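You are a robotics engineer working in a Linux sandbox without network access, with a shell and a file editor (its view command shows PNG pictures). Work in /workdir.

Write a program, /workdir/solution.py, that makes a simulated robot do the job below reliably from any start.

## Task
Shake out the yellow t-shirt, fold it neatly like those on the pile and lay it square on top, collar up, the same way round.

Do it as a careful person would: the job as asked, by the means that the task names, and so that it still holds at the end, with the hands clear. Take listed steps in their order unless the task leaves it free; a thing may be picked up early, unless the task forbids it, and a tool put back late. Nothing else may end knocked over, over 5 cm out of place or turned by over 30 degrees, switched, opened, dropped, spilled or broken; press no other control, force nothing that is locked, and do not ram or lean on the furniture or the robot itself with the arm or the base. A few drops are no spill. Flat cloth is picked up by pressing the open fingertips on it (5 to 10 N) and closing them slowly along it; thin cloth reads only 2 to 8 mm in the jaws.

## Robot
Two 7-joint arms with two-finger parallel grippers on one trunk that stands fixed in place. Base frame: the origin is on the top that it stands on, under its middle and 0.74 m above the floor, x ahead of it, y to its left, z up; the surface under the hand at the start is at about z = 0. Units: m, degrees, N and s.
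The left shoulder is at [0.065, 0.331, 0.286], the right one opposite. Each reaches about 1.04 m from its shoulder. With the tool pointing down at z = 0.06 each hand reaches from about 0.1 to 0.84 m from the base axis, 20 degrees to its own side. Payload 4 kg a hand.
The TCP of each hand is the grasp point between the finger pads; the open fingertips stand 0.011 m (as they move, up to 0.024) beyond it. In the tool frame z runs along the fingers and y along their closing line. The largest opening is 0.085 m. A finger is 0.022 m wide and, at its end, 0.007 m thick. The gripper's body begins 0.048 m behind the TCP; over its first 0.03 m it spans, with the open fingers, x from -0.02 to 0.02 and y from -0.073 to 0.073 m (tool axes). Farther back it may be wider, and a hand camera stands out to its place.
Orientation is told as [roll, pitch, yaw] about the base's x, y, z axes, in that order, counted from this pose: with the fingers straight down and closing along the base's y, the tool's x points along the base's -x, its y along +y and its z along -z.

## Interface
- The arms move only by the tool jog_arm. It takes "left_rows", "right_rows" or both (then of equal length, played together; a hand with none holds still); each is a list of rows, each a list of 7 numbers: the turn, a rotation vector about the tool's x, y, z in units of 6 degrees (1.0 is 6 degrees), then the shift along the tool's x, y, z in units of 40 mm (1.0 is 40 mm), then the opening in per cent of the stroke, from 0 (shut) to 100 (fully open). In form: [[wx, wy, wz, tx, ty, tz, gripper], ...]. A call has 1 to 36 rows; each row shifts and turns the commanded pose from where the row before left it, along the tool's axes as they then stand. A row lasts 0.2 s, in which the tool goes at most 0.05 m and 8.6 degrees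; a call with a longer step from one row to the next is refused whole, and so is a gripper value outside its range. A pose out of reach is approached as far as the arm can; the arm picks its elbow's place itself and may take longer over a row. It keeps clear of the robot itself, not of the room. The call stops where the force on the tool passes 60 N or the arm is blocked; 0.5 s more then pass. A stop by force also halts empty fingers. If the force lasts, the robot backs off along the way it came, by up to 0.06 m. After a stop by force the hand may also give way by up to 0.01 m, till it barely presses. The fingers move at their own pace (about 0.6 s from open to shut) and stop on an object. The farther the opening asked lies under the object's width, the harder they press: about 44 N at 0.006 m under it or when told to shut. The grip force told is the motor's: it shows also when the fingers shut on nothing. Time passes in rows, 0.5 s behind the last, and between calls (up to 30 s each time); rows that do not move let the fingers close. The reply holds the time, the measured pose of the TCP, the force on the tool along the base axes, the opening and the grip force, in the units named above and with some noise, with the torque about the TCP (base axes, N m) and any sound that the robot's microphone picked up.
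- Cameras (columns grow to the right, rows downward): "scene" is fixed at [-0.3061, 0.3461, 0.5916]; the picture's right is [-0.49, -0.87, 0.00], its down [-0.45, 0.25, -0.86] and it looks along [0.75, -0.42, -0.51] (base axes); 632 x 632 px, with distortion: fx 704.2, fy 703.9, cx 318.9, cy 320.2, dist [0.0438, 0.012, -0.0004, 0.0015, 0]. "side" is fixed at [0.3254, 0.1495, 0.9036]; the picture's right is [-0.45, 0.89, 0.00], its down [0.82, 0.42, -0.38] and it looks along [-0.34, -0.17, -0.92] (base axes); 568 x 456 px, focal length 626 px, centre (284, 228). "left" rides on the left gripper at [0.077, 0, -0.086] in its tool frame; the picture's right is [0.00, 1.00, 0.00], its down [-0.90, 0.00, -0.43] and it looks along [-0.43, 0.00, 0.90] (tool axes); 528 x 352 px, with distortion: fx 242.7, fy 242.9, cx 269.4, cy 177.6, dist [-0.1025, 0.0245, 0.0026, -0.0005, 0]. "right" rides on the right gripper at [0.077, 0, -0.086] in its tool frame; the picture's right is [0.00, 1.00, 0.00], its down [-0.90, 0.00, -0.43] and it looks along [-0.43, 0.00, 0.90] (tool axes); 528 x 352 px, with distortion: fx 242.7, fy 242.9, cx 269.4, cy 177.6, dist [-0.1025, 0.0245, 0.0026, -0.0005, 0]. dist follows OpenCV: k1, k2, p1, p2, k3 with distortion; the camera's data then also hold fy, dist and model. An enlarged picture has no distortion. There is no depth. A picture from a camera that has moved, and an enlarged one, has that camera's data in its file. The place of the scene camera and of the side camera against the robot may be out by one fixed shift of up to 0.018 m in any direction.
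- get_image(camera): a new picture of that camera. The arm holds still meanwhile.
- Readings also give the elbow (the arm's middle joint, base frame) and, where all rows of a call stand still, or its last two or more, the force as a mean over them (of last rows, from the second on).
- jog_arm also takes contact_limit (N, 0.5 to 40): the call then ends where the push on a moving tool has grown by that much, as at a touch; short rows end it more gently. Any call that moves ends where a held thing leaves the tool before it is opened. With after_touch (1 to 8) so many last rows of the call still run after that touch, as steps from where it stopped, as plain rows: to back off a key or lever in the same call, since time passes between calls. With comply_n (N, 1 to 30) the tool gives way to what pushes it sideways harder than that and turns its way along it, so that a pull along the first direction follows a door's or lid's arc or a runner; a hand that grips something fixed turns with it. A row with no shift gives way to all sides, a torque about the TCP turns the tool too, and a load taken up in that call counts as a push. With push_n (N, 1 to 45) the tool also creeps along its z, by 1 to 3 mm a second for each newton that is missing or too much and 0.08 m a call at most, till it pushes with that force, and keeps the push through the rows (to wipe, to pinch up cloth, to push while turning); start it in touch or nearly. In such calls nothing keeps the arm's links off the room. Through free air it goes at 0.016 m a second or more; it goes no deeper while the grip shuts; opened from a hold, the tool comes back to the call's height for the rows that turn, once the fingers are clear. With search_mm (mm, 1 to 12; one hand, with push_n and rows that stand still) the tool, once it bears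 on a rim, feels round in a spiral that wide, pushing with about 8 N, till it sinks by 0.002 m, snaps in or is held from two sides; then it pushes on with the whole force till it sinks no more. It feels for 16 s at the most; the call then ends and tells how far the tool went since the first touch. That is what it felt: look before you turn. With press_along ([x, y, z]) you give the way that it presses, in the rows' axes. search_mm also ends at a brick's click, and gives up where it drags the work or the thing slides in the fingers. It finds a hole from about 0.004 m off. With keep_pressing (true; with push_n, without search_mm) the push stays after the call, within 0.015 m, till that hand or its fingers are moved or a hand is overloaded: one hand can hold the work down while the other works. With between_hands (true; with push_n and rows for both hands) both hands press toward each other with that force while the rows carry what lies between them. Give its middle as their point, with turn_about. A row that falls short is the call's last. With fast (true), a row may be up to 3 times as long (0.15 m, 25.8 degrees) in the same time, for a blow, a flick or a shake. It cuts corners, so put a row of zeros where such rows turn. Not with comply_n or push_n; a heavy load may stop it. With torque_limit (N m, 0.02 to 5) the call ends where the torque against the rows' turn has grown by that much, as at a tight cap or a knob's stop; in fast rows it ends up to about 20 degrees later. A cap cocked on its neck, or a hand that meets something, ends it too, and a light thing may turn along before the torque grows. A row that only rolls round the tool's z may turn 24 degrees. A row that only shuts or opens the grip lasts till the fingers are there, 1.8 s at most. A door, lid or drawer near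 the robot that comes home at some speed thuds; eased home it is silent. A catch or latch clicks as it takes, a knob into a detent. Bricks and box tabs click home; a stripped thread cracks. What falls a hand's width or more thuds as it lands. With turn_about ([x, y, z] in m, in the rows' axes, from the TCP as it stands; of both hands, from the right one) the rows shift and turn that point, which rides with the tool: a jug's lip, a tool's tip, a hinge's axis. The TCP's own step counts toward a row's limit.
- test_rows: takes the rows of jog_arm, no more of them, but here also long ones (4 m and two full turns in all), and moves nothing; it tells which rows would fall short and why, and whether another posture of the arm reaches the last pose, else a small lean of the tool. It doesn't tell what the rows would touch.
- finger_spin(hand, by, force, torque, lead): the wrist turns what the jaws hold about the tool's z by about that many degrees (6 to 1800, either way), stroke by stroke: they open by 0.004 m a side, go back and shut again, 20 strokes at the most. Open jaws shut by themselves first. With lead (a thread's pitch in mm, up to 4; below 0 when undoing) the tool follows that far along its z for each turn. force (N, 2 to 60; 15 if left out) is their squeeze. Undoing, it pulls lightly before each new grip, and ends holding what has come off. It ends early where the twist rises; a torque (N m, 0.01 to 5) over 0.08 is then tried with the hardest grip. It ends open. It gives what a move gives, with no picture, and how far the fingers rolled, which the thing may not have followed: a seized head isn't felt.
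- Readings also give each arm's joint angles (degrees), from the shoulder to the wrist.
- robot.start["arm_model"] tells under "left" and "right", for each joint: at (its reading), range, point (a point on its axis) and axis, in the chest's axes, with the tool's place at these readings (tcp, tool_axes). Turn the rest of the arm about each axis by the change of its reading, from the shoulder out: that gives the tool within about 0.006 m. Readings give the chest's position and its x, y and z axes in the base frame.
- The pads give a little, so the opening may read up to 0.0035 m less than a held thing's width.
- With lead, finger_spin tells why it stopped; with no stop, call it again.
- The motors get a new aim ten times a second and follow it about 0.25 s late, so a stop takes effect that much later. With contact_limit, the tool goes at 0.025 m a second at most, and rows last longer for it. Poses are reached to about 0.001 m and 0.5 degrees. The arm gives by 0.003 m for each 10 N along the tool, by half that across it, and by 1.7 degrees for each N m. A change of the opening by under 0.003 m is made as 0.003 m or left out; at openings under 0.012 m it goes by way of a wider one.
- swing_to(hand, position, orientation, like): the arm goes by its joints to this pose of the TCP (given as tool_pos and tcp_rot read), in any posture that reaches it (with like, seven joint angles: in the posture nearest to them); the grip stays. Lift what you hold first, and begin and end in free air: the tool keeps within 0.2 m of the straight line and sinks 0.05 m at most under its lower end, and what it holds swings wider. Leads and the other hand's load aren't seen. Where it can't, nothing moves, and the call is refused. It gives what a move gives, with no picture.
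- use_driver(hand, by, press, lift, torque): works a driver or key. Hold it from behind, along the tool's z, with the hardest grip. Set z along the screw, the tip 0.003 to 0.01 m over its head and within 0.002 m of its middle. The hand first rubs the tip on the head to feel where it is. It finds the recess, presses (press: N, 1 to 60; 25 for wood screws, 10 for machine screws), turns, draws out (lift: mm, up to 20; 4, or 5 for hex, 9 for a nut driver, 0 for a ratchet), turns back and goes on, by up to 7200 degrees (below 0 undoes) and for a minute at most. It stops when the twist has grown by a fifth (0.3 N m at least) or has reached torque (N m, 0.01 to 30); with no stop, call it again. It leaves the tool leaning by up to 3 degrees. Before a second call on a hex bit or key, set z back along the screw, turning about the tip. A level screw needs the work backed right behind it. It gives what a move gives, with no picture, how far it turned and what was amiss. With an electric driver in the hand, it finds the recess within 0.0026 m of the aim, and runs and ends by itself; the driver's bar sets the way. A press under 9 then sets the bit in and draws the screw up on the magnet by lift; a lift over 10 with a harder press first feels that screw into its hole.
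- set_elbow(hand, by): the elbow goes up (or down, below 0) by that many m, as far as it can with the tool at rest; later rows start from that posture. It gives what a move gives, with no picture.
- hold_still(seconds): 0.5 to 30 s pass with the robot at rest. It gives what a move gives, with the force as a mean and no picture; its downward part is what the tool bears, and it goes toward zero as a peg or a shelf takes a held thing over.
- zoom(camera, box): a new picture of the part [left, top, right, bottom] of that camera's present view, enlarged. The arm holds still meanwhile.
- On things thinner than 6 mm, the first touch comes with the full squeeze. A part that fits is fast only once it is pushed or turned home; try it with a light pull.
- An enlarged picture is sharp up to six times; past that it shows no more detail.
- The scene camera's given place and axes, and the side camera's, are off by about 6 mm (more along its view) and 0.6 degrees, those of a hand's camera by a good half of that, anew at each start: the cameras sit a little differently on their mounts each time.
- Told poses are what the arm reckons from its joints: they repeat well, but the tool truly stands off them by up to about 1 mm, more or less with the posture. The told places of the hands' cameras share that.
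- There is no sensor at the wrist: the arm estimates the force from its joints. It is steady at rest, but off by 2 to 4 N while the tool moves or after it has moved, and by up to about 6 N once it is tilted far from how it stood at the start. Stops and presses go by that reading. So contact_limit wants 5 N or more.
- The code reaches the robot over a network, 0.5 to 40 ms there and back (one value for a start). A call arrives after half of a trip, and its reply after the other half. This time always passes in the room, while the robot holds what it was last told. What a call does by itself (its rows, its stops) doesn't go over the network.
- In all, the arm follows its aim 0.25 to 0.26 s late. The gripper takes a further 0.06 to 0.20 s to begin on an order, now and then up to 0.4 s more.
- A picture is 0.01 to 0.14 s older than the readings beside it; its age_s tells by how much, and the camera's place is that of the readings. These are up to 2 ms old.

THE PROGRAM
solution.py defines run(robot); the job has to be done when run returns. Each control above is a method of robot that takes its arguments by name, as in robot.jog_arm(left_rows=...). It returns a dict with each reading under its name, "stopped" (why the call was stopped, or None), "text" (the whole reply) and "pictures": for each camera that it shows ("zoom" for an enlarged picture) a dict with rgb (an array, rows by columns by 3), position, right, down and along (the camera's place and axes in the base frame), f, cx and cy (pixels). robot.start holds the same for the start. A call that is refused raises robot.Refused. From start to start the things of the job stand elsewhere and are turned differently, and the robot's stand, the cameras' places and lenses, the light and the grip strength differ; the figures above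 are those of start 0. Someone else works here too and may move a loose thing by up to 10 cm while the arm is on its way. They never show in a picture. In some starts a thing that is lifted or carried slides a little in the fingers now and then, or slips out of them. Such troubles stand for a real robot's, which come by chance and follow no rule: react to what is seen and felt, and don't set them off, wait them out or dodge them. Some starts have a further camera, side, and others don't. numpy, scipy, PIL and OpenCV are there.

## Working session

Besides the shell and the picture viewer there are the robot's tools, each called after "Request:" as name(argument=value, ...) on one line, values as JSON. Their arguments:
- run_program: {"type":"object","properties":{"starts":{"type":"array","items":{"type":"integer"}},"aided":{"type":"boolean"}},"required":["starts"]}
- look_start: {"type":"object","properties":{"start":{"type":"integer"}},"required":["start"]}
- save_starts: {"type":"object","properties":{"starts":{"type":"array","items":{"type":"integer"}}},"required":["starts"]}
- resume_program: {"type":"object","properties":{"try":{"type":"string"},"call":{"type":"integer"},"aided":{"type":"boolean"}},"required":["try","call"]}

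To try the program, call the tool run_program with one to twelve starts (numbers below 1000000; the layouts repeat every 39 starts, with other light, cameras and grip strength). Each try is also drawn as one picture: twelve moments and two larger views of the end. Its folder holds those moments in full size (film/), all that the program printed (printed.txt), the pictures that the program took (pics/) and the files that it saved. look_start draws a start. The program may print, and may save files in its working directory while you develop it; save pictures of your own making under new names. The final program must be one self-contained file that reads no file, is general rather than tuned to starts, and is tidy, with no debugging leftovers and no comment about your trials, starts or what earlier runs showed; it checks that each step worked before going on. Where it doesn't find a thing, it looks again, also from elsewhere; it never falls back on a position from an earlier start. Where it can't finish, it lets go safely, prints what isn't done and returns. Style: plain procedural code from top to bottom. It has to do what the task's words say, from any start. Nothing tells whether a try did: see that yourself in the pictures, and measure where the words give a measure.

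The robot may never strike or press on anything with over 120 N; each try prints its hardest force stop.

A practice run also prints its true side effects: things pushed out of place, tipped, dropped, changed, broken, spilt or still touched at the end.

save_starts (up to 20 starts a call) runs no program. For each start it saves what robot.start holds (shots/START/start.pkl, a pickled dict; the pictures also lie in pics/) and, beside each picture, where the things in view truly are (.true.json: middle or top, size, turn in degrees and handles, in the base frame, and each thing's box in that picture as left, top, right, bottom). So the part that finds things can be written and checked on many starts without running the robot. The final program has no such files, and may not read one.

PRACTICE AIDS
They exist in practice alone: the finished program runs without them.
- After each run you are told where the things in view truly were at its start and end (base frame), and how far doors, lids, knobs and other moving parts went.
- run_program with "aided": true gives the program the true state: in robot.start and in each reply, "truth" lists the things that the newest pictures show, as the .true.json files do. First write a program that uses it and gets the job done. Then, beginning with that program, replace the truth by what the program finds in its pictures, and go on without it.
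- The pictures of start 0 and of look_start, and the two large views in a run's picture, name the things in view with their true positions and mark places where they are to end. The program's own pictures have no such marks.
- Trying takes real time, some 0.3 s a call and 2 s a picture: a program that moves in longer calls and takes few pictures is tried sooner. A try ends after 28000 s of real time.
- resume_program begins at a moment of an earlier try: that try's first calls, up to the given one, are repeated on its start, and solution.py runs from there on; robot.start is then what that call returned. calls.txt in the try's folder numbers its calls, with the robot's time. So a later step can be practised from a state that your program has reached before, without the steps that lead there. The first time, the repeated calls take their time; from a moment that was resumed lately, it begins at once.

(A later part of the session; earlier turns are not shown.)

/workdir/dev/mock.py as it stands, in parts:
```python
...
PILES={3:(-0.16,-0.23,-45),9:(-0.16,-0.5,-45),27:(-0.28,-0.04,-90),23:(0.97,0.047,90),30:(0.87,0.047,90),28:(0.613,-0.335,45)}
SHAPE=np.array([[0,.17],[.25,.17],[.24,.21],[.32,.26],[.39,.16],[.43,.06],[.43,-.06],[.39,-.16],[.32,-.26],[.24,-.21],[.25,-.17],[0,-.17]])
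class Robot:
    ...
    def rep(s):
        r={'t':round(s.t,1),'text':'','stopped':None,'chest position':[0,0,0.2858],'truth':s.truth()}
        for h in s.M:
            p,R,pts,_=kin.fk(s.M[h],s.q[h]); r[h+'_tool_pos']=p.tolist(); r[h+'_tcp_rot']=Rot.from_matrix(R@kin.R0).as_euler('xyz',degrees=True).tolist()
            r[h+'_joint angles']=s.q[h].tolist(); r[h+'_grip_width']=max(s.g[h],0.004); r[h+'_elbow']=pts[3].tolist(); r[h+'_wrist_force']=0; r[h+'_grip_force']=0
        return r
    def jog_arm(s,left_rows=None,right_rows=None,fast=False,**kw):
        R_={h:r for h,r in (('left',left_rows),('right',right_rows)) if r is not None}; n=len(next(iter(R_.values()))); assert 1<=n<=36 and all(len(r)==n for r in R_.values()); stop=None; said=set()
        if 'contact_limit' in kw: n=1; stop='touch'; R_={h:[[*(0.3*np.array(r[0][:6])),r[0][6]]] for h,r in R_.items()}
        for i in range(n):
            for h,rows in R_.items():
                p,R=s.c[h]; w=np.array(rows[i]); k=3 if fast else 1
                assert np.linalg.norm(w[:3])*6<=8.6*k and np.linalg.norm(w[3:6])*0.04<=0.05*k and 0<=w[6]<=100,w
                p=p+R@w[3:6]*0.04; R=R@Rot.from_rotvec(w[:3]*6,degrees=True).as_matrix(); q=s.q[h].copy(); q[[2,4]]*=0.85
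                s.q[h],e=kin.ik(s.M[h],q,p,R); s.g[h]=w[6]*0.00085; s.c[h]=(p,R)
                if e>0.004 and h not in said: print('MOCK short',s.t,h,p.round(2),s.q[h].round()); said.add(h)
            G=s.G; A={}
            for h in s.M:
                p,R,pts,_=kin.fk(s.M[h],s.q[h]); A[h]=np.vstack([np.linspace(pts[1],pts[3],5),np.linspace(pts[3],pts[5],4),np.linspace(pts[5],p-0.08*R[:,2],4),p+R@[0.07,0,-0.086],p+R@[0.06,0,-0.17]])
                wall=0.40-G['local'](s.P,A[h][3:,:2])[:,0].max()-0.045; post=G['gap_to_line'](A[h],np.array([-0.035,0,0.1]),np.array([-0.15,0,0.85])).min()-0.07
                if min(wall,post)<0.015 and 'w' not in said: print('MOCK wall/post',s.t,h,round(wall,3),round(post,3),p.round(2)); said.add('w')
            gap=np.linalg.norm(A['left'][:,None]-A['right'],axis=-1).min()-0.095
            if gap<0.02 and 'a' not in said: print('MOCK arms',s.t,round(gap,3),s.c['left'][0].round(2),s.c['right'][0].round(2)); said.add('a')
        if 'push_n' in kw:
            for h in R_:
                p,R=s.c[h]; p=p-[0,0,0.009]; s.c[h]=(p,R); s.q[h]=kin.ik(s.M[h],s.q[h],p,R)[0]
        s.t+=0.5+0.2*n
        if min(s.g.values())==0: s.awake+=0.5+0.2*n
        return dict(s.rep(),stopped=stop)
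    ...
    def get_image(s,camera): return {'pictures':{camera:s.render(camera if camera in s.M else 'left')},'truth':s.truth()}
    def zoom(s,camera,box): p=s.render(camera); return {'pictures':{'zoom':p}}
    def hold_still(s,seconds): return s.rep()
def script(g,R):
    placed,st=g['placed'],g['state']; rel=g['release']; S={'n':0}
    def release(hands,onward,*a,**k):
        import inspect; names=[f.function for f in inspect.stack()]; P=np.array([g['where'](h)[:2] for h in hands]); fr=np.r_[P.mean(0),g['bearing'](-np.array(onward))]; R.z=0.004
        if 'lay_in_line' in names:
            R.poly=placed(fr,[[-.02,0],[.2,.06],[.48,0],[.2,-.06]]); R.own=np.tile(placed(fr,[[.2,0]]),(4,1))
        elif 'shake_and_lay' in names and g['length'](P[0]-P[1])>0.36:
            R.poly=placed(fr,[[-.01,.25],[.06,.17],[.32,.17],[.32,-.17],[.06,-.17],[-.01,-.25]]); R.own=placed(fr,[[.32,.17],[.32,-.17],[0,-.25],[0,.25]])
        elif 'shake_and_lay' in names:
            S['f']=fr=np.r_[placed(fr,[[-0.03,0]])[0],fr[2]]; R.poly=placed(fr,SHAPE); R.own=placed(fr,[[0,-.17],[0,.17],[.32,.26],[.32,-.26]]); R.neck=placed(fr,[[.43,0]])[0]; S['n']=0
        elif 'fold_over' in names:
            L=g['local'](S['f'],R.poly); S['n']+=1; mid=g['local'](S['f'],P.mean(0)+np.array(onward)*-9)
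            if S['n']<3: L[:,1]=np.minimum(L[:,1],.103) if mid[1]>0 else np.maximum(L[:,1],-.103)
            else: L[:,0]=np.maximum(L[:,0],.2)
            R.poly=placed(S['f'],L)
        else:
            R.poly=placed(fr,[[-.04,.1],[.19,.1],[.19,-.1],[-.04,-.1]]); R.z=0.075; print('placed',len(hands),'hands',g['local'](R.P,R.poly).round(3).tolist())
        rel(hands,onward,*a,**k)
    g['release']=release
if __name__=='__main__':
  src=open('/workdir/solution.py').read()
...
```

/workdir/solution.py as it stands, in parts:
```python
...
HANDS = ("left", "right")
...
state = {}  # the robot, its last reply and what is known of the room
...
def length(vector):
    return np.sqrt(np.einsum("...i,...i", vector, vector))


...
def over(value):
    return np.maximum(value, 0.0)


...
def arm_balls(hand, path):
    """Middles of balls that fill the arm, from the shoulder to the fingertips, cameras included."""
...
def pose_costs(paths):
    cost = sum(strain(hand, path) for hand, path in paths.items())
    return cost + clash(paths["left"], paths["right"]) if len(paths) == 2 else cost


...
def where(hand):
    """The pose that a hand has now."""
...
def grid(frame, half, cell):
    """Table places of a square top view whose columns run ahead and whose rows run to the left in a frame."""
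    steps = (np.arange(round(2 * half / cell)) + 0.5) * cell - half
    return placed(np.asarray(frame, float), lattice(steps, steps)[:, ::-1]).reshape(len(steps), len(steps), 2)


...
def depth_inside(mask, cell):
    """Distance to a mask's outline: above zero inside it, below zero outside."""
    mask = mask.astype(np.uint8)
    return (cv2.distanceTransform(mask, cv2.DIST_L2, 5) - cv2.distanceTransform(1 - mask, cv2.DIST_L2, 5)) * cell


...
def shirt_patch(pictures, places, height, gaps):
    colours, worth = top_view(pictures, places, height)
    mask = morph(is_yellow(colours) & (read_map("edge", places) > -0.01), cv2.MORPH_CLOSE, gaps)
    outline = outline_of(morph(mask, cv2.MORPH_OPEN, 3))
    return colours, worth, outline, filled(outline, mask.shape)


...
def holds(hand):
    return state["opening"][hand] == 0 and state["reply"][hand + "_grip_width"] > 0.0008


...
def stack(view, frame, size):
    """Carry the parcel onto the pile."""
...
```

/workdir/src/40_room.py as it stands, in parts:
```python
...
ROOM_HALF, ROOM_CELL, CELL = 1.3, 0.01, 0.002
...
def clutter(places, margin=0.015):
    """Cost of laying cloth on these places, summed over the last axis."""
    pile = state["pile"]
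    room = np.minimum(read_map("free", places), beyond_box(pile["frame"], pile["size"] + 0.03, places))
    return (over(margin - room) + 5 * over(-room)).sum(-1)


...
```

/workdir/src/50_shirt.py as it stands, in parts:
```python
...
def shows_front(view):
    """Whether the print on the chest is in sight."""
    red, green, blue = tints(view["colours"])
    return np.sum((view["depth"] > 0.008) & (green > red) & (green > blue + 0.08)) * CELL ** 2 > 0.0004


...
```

View /workdir/v/a.png

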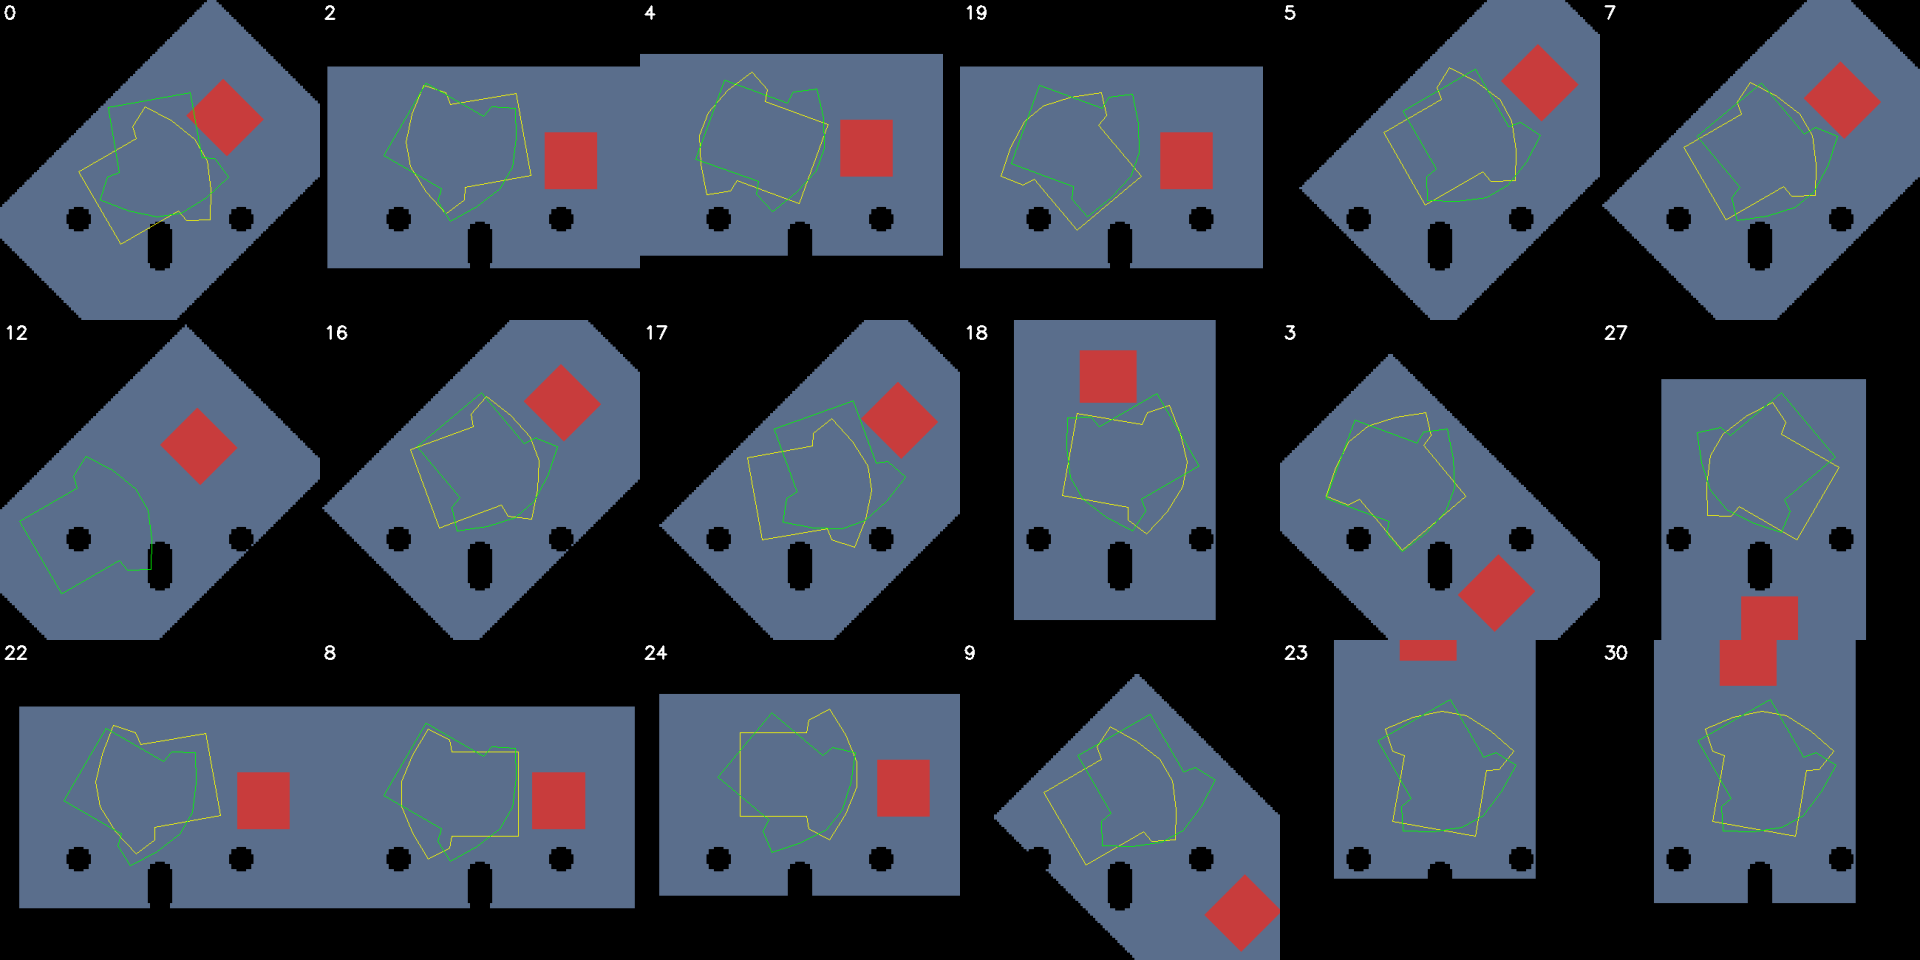

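```bash
cd /workdir; python3 - <<'EOF'
p='/workdir/src/40_room.py'; s=open(p).read()
s=s.replace("return (over(margin - room) + 5 * over(-room)).sum(-1)","return (over(margin - room) + 5 * over(-room) + 20 * over(-room - 0.015)).sum(-1)")
open(p,'w').write(s)
p='/workdir/dev/mock.py'; s=open(p).read()
s=s.replace("SHAPE=np.array([[0,.17],[.25,.17],[.24,.21],[.32,.26],[.39,.16],[.43,.06],[.43,-.06],[.39,-.16],[.32,-.26],[.24,-.21],[.25,-.17],[0,-.17]])",
"SHAPE=np.array([[0,.17],[.27,.17],[.28,.22],[.365,.265],[.43,.16],[.468,.05],[.468,-.05],[.43,-.16],[.365,-.265],[.28,-.22],[.27,-.17],[0,-.17]])")
s=s.replace("    def hold_still(s,seconds): return s.rep()","    def hold_still(s,seconds): return s.rep()\n    def set_elbow(s,hand,by): print('MOCK elbow',s.t,hand); return s.rep()")
s=s.replace("if 'contact_limit' in kw: n=1; stop='touch'; R_={h:[[*(0.3*np.array(r[0][:6])),r[0][6]]] for h,r in R_.items()}",
"if 'contact_limit' in kw: n=1; stop='touch'; R_={h:[[*((0.3 if len(R_)==2 else 1)*np.array(r[0][:6])),r[0][6]]] for h,r in R_.items()}")
i=s.index("def script(g,R):"); j=s.index("if __name__=='__main__':")
s=s[:i]+'''def script(g,R):
    placed,st=g['placed'],g['state']; rel=g['release']; S={'n':0,'hem':None,'front':False}
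    def release(hands,onward,*a,**k):
        import inspect; names=[f.function for f in inspect.stack()]; P=np.array([g['where'](h)[:2] for h in hands]); fr=np.r_[P.mean(0),g['bearing'](-np.array(onward))]; R.z=0.004
        if 'lay_in_line' in names:
            R.poly=placed(fr,[[-.02,0],[.2,.06],[.48,0],[.2,-.06]]); S['hem']=None
        elif 'lay_by_tips' in names:
            R.poly=placed(fr,[[-.01,.25],[.06,.17],[.32,.17],[.32,-.17],[.06,-.17],[-.01,-.25]]); S['hem']=(placed(fr,[[.32,-.17],[.32,.17]]),np.r_[placed(fr,[[.32,0]])[0],fr[2]+180])
        elif 'lay_by_hem' in names:
            S['f']=fr=np.r_[placed(fr,[[-0.03,0]])[0],fr[2]]; R.poly=placed(fr,SHAPE); S['hem']=(placed(fr,[[0,.17],[0,-.17]]),fr); S['n']=0
        elif 'fold_over' in names:
            L=g['local'](S['f'],R.poly); S['n']+=1; mid=g['local'](S['f'],P.mean(0)+np.array(onward)*-9)
            if S['n']<3: L[:,1]=np.minimum(L[:,1],.103) if mid[1]>0 else np.maximum(L[:,1],-.103)
            else: L[:,0]=np.maximum(L[:,0],.23)
            R.poly=placed(S['f'],L)
        else:
            R.poly=placed(fr,[[-.04,.1],[.19,.1],[.19,-.1],[-.04,-.1]]); R.z=0.075; S['front']=True; print('placed',len(hands),'hands',g['local'](R.P,R.poly).round(3).tolist())
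        rel(hands,onward,*a,**k)
    g['release']=release; g['find_hem']=lambda v,h:S['hem']; g['shows_front']=lambda v:S['front']
'''+s[j:]
open(p,'w').write(s)
EOF
cat > dev/wrap.py <<'EOF'


# ================================================================ DEV ONLY
import os, pickle, time, traceback
np.set_printoptions(precision=3, suppress=True, linewidth=220)
START = int(os.getcwd().split("start")[-1])
LOG = open("log.txt", "w", buffering=1)
DEV = {"n": 0, "t0": time.time(), "calls": 0, "truth": {}, "zooms": [], "limit": 700}
def log(*a): print("%5.0f %4.0f #%d" % (state["reply"]["t"], time.time() - DEV["t0"], DEV["calls"]), *a, file=LOG)
_print = print
def print(*a, **k):
    if "file" in k: return _print(*a, **k)
    log("PRINT", *a); _print(*a)
def tee(): return DEV["truth"].get("yellow t-shirt")
class Spy:
    def __init__(s, r):
        s.r = r; s.start = r.start; s.Refused = r.Refused; s.seen(r.start)
    def seen(s, rep):
        for t in rep.get("truth") or []: DEV["truth"][t["name"]] = t
    def __getattr__(s, name):
        def call(**k):
            if state["reply"]["t"] > DEV["limit"] or os.path.exists("/workdir/STOP"): raise SystemError("too long")
            try: rep = getattr(s.r, name)(**k)
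            except s.Refused as e: log("REFUSED", name, e); raise
            DEV["calls"] += 1; s.seen(rep)
            if name == "set_elbow": log("set_elbow", k["hand"])
            if rep.get("stopped") and "contact_limit" not in k: log("STOPPED", name, rep["stopped"], [(rep.get(h + "_tool_pos"), rep.get(h + "_wrist_force")) for h in HANDS])
            elif "short" in rep.get("text", "") or "thud" in rep.get("text", ""): log("TEXT", name, " | ".join(l for l in rep["text"].split("\n") if not l.startswith(("left_", "right_", "chest", "t:", "truth")))[:500], hands_text(HANDS, rep))
            return rep
        return call
def hands_text(hs=HANDS, r=None):
    if r: return " ".join("%s%s q%s" % (h[0], r.get(h + "_tool_pos"), r.get(h + "_joint angles")) for h in hs)
    r = state["reply"]
    return " ".join("%s%s F%s w%.1f/%.0f e%.2f" % (h[0], where(h)[[0, 1, 2, 5]], r[h + "_wrist_force"], 1000 * r[h + "_grip_width"], r[h + "_grip_force"], length(arm_balls(h, where(h))[3] - r[h + "_elbow"])) for h in hs)
def after(name, f):
    g = globals()[name]
    def w(*a, **k):
        out = g(*a, **k); f(out, *a, **k); return out
    globals()[name] = w
def before(name, f):
    g = globals()[name]
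    def w(*a, **k):
        f(*a, **k); return g(*a, **k)
    globals()[name] = w
def slim(ps): return [dict(p, open=np.uint8(np.minimum(p["open"], 255))) for p in ps]
def save_view(view, *a):
    DEV["n"] += 1; t = tee()
    keep = {k: state.get(k) for k in ("pile", "laid", "holds", "misses", "expected", "flat places", "opening", "model")}
    pickle.dump(dict(pictures=slim(view["pictures"]), middle=view["places"].mean((0, 1)), height=view["height"], truth=dict(DEV["truth"]), tag=DEV.get("tag"), call=DEV["calls"],
                     room={k: np.float32(state[k]) for k in ("edge", "wall", "free", "unseen")}, pile=state["pile"], keep=keep), open("view%02d.pkl" % DEV["n"], "wb"))
    log("VIEW", DEV["n"], DEV.get("tag"), len(view["pictures"]), "area %.3f" % (view["mask"].sum() * CELL ** 2), t and (np.array(t["own_corners"])[:, :2].tolist(), t["neck"], t["lies_open"], t["top_z"]))
    DEV["tag"] = "again"
after("look_at_shirt", save_view)
def tagger(name):
    def f(out, *a, **k): DEV["tag"] = name; log("DONE", name)
    after(name, f)
for _n in ("lay_in_line", "lay_by_tips", "lay_by_hem", "fold_side", "fold_hem", "stack"): tagger(_n)
after("pinch", lambda out, paths, *a, **k: log("pinched", hands_text(paths)))
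after("stretch", lambda out: log("stretched %.3f" % out, hands_text()))
after("find_pile", lambda out, *a: log("pile", state["pile"], {k: v for k, v in (DEV["truth"].get("folded red t-shirt") or {}).items() if k in ("centre", "yaw")}))
after("feel_pile", lambda out: log("felt", state["pile"]["height"]))
after("collar_marks", lambda out, *a: log("marks", out))
after("fit_shape", lambda out, v, f, l: log("fit", np.round(l, 3).tolist(), out[0], "%.3f" % out[1]))
after("sides_of", lambda out, v, f: log("sides", out.ravel(), "size", out[1] - out[0]))
after("find_hem", lambda out, v, h: log("hem", out and (out[0].ravel(), "%.3f" % length(out[0][0] - out[0][1])), "front" if shows_front(v) else ""))
after("has_moved", lambda out, *a: out and log("HAS MOVED"))
before("within_reach", lambda paths: log("plan", pose_costs(paths).round(2)))
before("check_hold", lambda hands, *a: all(holds(h, *a) for h in hands) or log("NOT HELD", hands_text(hands)))
before("release", lambda hands, *a, **k: log("release", hands_text(hands)))
before("let_go", lambda: log("let go", hands_text()))
_move = move
def move(*steps, **k):
    _move(*steps, **k)
    if len(steps) == 9: log("closed", hands_text(steps[0]))
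def restore(path):
    d = pickle.load(open(path, "rb")); state.update(d["room"]); state.update(d["keep"]); state["unseen"] = state["unseen"] > 0
    for p in d["pictures"]: p["open"] = np.float32(p["open"])
    places = grid([*d["middle"], 0], 0.45, CELL); colours, _, outline, mask = shirt_patch(d["pictures"], places, d["height"], 7)
    return {"pictures": d["pictures"], "places": places, "colours": colours, "mask": mask, "height": d["height"], "outline": places[outline[:, 1], outline[:, 0]], "depth": depth_inside(mask, CELL)}
_run = run
def run(robot):
    state["reply"] = robot.start
    try: (globals().get("dev_run") or _run)(Spy(robot))
    except BaseException as e:
        log("CRASH", traceback.format_exc()); _print("CRASH", repr(e))
    log("TRUTH", tee()); log("END")
EOF
cat > dev/b2.py <<'EOF'
VAR = {2: (0.04, 0.018, 0.04), 4: (0.03, 0.018, 0.04), 8: (0.05, 0.018, 0.05), 10: (0.04, 0.028, 0.04), 11: (0.03, 0.028, 0.04), 22: (0.04, 0.012, 0.05),
       24: (0.025, 0.02, 0.03), 5: (0.04, 0.02, 0.02), 16: (0.035, 0.02, 0.05), 17: (0.05, 0.025, 0.06), 7: (0.035, 0.014, 0.035), 30: (0.035, 0.02, 0.04)}
PARCEL_BITE, PARCEL_DROP, PARCEL_SWEEP = VAR.get(START % 39, (0.04, 0.018, 0.04))
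DEV["limit"] = 560
_check_stack = check_stack
def check_stack():
    try: _check_stack()
    except Trouble as e: log("CHECK", e)
    state["robot"].get_image(camera="scene")
before("release", lambda hands, *a, **k: where("left")[2] > 0.05 and len(hands) == 2 and [state["robot"].get_image(camera=c) for c in ("scene", "left", "right")])
EOF
cat src/*.py dev/wrap.py dev/b2.py > solution.py; time python3 dev/mock.py 2 16 30; cat /tmp/mock_start2/log.txt | cut -c1-220
```

```text
== start 2
MOCK arms 42.4 0.015 [ 0.19 -0.06  0.28] [ 0.06 -0.17  0.43]
MOCK elbow 49.4 right
MOCK elbow 51.699999999999996 right
MOCK elbow 115.90000000000005 left
MOCK arms 163.79999999999998 0.019 [ 0.31 -0.1   0.15] [ 0.48 -0.14  0.16]
MOCK arms 167.29999999999998 0.006 [ 0.32 -0.18  0.11] [ 0.49 -0.15  0.11]
MOCK arms 169.99999999999997 0.012 [ 0.32 -0.15  0.06] [ 0.48 -0.12  0.06]
MOCK arms 173.69999999999996 0.015 [0.25 0.23 0.05] [0.42 0.26 0.05]
MOCK arms 181.19999999999996 0.017 [0.4  0.28 0.15] [0.29 0.17 0.16]
MOCK arms 185.09999999999997 -0.001 [0.41 0.27 0.1 ] [0.25 0.24 0.1 ]
MOCK arms 187.79999999999995 0.002 [0.42 0.23 0.06] [0.26 0.2  0.06]
MOCK arms 190.69999999999996 0.008 [0.35 0.01 0.3 ] [ 0.22 -0.09  0.3 ]
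MOCK elbow 193.59999999999997 right
MOCK arms 193.59999999999997 0.017 [ 0.26 -0.29  0.23] [ 0.26 -0.45  0.23]
MOCK elbow 196.69999999999996 right
placed 2 hands [[0.099, -0.101], [-0.131, -0.101], [-0.131, 0.099], [0.099, 0.099]]
MOCK arms 196.69999999999996 0.011 [ 0.36 -0.29  0.1 ] [ 0.36 -0.45  0.1 ]
MOCK elbow 198.79999999999995 right
MOCK arms 198.79999999999995 0.016 [ 0.4  -0.29  0.2 ] [ 0.4  -0.45  0.2 ]
MOCK elbow 200.89999999999995 right
sim time 201 holding 87 real 13
== start 16
MOCK arms 60.30000000000002 0.018 [ 0.32 -0.39  0.15] [ 0.62 -0.33  0.43]
MOCK arms 90.40000000000003 0.015 [ 0.46 -0.15  0.17] [ 0.25 -0.1   0.21]
MOCK arms 96.00000000000004 0.008 [ 0.43 -0.22  0.19] [ 0.25 -0.08  0.19]
MOCK arms 99.30000000000004 0.004 [0.42 0.   0.4 ] [ 0.27 -0.18  0.4 ]
MOCK arms 156.89999999999998 0.005 [0.48 0.18 0.14] [0.59 0.06 0.14]
MOCK arms 160.2 0.005 [0.48 0.18 0.11] [0.59 0.06 0.11]
MOCK arms 162.89999999999998 0.005 [0.46 0.16 0.06] [0.57 0.04 0.06]
MOCK arms 166.59999999999997 0.01 [ 0.17 -0.09  0.05] [ 0.27 -0.21  0.05]
MOCK arms 168.69999999999996 0.009 [ 0.14 -0.11  0.15] [ 0.25 -0.24  0.15]
MOCK arms 174.79999999999995 0.01 [ 0.21 -0.08  0.19] [ 0.32 -0.22  0.19]
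MOCK arms 177.89999999999995 0.001 [ 0.16 -0.1   0.1 ] [ 0.26 -0.22  0.1 ]
MOCK arms 180.59999999999994 0.003 [ 0.18 -0.07  0.06] [ 0.29 -0.2   0.06]
MOCK arms 183.09999999999994 0.007 [ 0.32 -0.13  0.3 ] [ 0.42 -0.26  0.3 ]
placed 2 hands [[0.107, -0.1], [-0.123, -0.1], [-0.123, 0.1], [0.107, 0.1]]
sim time 193 holding 80 real 14
== start 30
MOCK arms 124.10000000000002 0.015 [0.62 0.18 0.15] [ 0.64 -0.05  0.15]
MOCK wall/post 175.29999999999995 left 0.015 0.287 [0.26 0.22 0.3 ]
MOCK wall/post 178.39999999999995 left 0.004 0.287 [0.24 0.25 0.31]
MOCK arms 187.09999999999994 0.001 [0.63 0.12 0.14] [ 0.68 -0.04  0.14]
MOCK arms 189.79999999999993 0.001 [0.63 0.12 0.11] [ 0.68 -0.04  0.11]
MOCK arms 192.49999999999991 0.008 [0.6  0.11 0.06] [ 0.66 -0.05  0.06]
MOCK arms 196.1999999999999 0.014 [ 0.23 -0.02  0.05] [ 0.29 -0.18  0.05]
MOCK arms 198.2999999999999 0.014 [ 0.2  -0.03  0.15] [ 0.26 -0.19  0.15]
MOCK arms 206.1999999999999 0.012 [ 0.24 -0.02  0.16] [ 0.25 -0.19  0.16]
MOCK arms 209.6999999999999 0.003 [ 0.22 -0.03  0.1 ] [ 0.28 -0.18  0.1 ]
MOCK arms 212.3999999999999 0.003 [ 0.26 -0.02  0.06] [ 0.31 -0.17  0.06]
MOCK arms 215.2999999999999 0.006 [ 0.48 -0.01  0.31] [ 0.59 -0.13  0.31]
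placed 2 hands [[0.107, -0.101], [-0.123, -0.101], [-0.123, 0.099], [0.107, 0.099]]
sim time 244 holding 79 real 16
   32    1 #14 marks [ 0.056 -0.     0.    -0.   ]
   32    1 #14 pile {'frame': array([ 0.297, -0.37 ,  0.   ]), 'size': array([0.226, 0.202]), 'height': np.float64(0.055000000000000014)} {}
   42    1 #19 felt 0.05250295916948235
   49    2 #22 set_elbow right
   49    2 #23 marks [ 0.057 -0.     0.    -0.   ]
   49    2 #23 pile {'frame': array([ 0.297, -0.371,  0.   ]), 'size': array([0.226, 0.204]), 'height': np.float64(0.05250295916948235)} {}
   52    5 #25 set_elbow right
   52    5 #26 VIEW 1 None 1 area 0.032 ([[0.389, 0.078], [0.389, 0.078], [0.389, 0.078], [0.389, 0.078]], [np.float64(0.389), np.float64(0.078), 0], 0, 0)
   52    5 #26 plan [0.]
   57    5 #28 closed l[  0.308   0.082  -0.001 178.717] F0 w4.0/0 e0.00
   57    5 #28 pinched l[  0.308   0.082  -0.001 178.717] F0 w4.0/0 e0.00
   69    6 #33 release l[  0.285  -0.155   0.025 160.   ] F0 w4.0/0 e0.02
   72    6 #34 DONE lay_in_line
   74    6 #36 VIEW 2 lay_in_line 1 area 0.030 ([[0.389, 0.078], [0.389, 0.078], [0.389, 0.078], [0.389, 0.078]], [np.float64(0.389), np.float64(0.078), 0], 0, 0)
   74    7 #36 plan [0.   0.   0.   0.   0.   0.   0.   0.   0.01 0.01]
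   80    7 #38 closed l[  0.439   0.269  -0.    245.272] F0 w4.0/0 e0.00 r[   0.287   -0.147   -0.    -114.639] F0 w4.0/0 e0.01
   80    7 #38 pinched l[  0.439   0.269  -0.    245.272] F0 w4.0/0 e0.00 r[   0.287   -0.147   -0.    -114.639] F0 w4.0/0 e0.01
   83    7 #40 stretched 0.424 l[  0.345   0.443   0.48  265.298] F0 w4.0/0 e0.01 r[  0.345   0.007   0.48  -94.614] F0 w4.0/0 e0.01
   91    7 #44 release l[  0.535   0.437   0.012 265.298] F0 w4.0/0 e0.00 r[  0.535   0.013   0.012 -94.613] F0 w4.0/0 e0.00
   93    7 #45 DONE lay_by_tips
   98    8 #49 VIEW 3 lay_by_tips 2 area 0.119 ([[0.389, 0.078], [0.389, 0.078], [0.389, 0.078], [0.389, 0.078]], [np.float64(0.389), np.float64(0.078), 0], 0, 0)
   98    8 #49 fit [[0, -1], [1, 1]] [ 0.152  0.227 -0.54 ] 0.074
   98    9 #49 plan [0.06 0.03 0.   0.   0.   0.   0.   0.   0.01 0.01]
  106    9 #53 closed l[ 0.245  0.375 -0.    90.   ] F0 w4.0/0 e0.00 r[   0.245    0.075   -0.    -270.   ] F0 w4.0/0 e0.00
  106    9 #53 pinched l[ 0.245  0.375 -0.    90.   ] F0 w4.0/0 e0.00 r[   0.245    0.075   -0.    -270.   ] F0 w4.0/0 e0.00
  110    9 #55 stretched 0.281 l[  0.217   0.048   0.545 190.002] F0 w4.0/0 e0.03 r[   0.505    0.099    0.545 -170.008] F0 w4.0/0 e0.01
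  116    9 #59 set_elbow left
  119    9 #60 release l[  0.261  -0.169   0.012 190.002] F0 w4.0/0 e0.06 r[   0.538   -0.121    0.012 -170.   ] F0 w4.0/0 e0.01
  121    9 #61 DONE lay_by_hem
  130   10 #67 VIEW 4 lay_by_hem 3 area 0.174 ([[0.389, 0.078], [0.389, 0.078], [0.389, 0.078], [0.389, 0.078]], [np.float64(0.389), np.float64(0.078), 0], 0, 0)
  130   10 #67 fit [[0, -1], [1, 1]] [  0.405  -0.175 100.   ] 0.005
  130   10 #67 plan [0.01 0.   0.   0.   0.   0.   0.   0.   0.  ]
  138   10 #71 closed l[  0.111   0.143   0.001 100.001] F0 w4.0/0 e0.02 r[  0.263  -0.178  -0.    -79.999] F0 w4.0/0 e0.00
  138   10 #71 pinched l[  0.111   0.143   0.001 100.001] F0 w4.0/0 e0.02 r[  0.263  -0.178  -0.    -79.999] F0 w4.0/0 e0.00
  141   10 #72 release l[  0.371   0.189   0.014 100.   ] F0 w4.0/0 e0.01 r[  0.339  -0.164   0.014 -80.001] F0 w4.0/0 e0.01
  143   10 #73 DONE fold_side
  150   11 #77 VIEW 5 fold_side 2 area 0.133 ([[0.389, 0.078], [0.389, 0.078], [0.389, 0.078], [0.389, 0.078]], [np.float64(0.389), np.float64(0.078), 0], 0, 0)
  150   11 #77 fit [[0, -1], [1, 1]] [ 0.429 -0.172 94.94 ] 0.045
  150   11 #77 fit [[0.0, -1.0], [1.0, 0.102]] [ 0.405 -0.177 99.86 ] 0.014
  150   11 #77 plan [0.01 0.01 0.   0.   0.   0.   0.   0.   0.  ]
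  156   11 #80 closed l[ 0.572  0.221 -0.001 99.862] F0 w4.0/0 e0.01 r[  0.54   -0.131  -0.    -80.14 ] F0 w4.0/0 e0.00
  156   11 #80 pinched l[ 0.572  0.221 -0.001 99.862] F0 w4.0/0 e0.01 r[  0.54   -0.131  -0.    -80.14 ] F0 w4.0/0 e0.00
  159   11 #81 release l[ 0.315  0.176  0.014 99.86 ] F0 w4.0/0 e0.01 r[  0.463  -0.144   0.014 -80.14 ] F0 w4.0/0 e0.01
  161   11 #82 DONE fold_side
  164   11 #84 VIEW 6 fold_side 1 area 0.093 ([[0.389, 0.078], [0.389, 0.078], [0.389, 0.078], [0.389, 0.078]], [np.float64(0.389), np.float64(0.078), 0], 0, 0)
  164   11 #84 fit [[0.0, -1.0], [1.0, 0.102]] [ 0.376 -0.186 99.32 ] 0.041
  164   11 #84 fit [[0.0, -0.102], [1.0, 0.102]] [  0.407  -0.179 100.   ] 0.014
  164   11 #84 plan [0.01 0.01 0.01 0.01 0.   0.   0.01 0.   0.01]
  170   12 #87 closed l[  0.319  -0.158  -0.    190.   ] F0 w4.0/0 e0.01 r[   0.483   -0.129   -0.    -170.001] F0 w4.0/0 e0.00
  170   12 #87 pinched l[  0.319  -0.158  -0.    190.   ] F0 w4.0/0 e0.01 r[   0.483   -0.129   -0.    -170.001] F0 w4.0/0 e0.00
  174   12 #88 release l[  0.25    0.229   0.022 189.999] F0 w4.0/0 e0.01 r[   0.415    0.258    0.022 -170.001] F0 w4.0/0 e0.02
  176   12 #89 DONE fold_hem
  178   12 #91 VIEW 7 fold_hem 1 area 0.046 ([[0.389, 0.078], [0.389, 0.078], [0.389, 0.078], [0.389, 0.078]], [np.float64(0.389), np.float64(0.078), 0], 0, 0)
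  178   12 #91 fit [[0.0, -0.102], [1.0, 0.102]] [ 0.371 -0.062 96.26 ] 0.124
  178   12 #91 fit [[0.23, -0.102], [1.0, 0.102]] [  0.408  -0.177 100.4  ] 0.016
  181   12 #93 marks [ 0.057 -0.     0.    -0.   ]
  181   12 #93 pile {'frame': array([ 0.296, -0.371,  0.   ]), 'size': array([0.228, 0.204]), 'height': np.float64(0.05250295916948235)} {}
  181   12 #93 sides [ 0.233 -0.102  0.466  0.1  ] size [0.234 0.202]
  181   13 #93 plan [0.01 0.01 0.01 0.01 0.01 0.01 0.1  0.1  0.07 0.05 0.03 0.03 0.01]
  188   13 #96 closed l[  0.414   0.241  -0.    190.393] F0 w4.0/0 e0.01 r[   0.256    0.212   -0.    -169.6  ] F0 w4.0/0 e0.01
  188   13 #96 pinched l[  0.414   0.241  -0.    190.393] F0 w4.0/0 e0.01 r[   0.256    0.212   -0.    -169.6  ] F0 w4.0/0 e0.01
  194   13 #99 set_elbow right
  197   13 #101 set_elbow right
  197   13 #104 release l[  0.356  -0.291   0.075 270.013] F0 w4.0/0 e0.00 r[  0.356  -0.451   0.075 -90.   ] F0 w4.0/0 e0.22
  199   13 #106 set_elbow right
  199   13 #106 DONE stack
  201   13 #108 set_elbow right
  201   13 #109 VIEW 8 stack 1 area 0.048 ([[0.389, 0.078], [0.389, 0.078], [0.389, 0.078], [0.389, 0.078]], [np.float64(0.389), np.float64(0.078), 0], 0, 0)
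  201   13 #109 sides [-0.134 -0.102  0.1    0.1  ] size [0.234 0.202]
  201   13 #110 TRUTH {'name': 'yellow t-shirt', 'own_corners': [[0.389, 0.078, 0.0], [0.389, 0.078, 0.0], [0.389, 0.078, 0.0], [0.389, 0.078, 0.0]], 'neck': [np.float64(0.389), np.float64(0.078), 0], 'lies_open': 0, 'to
  201   13 #110 END
real	0m43.589s
user	0m52.231s
sys	0m1.038s
```

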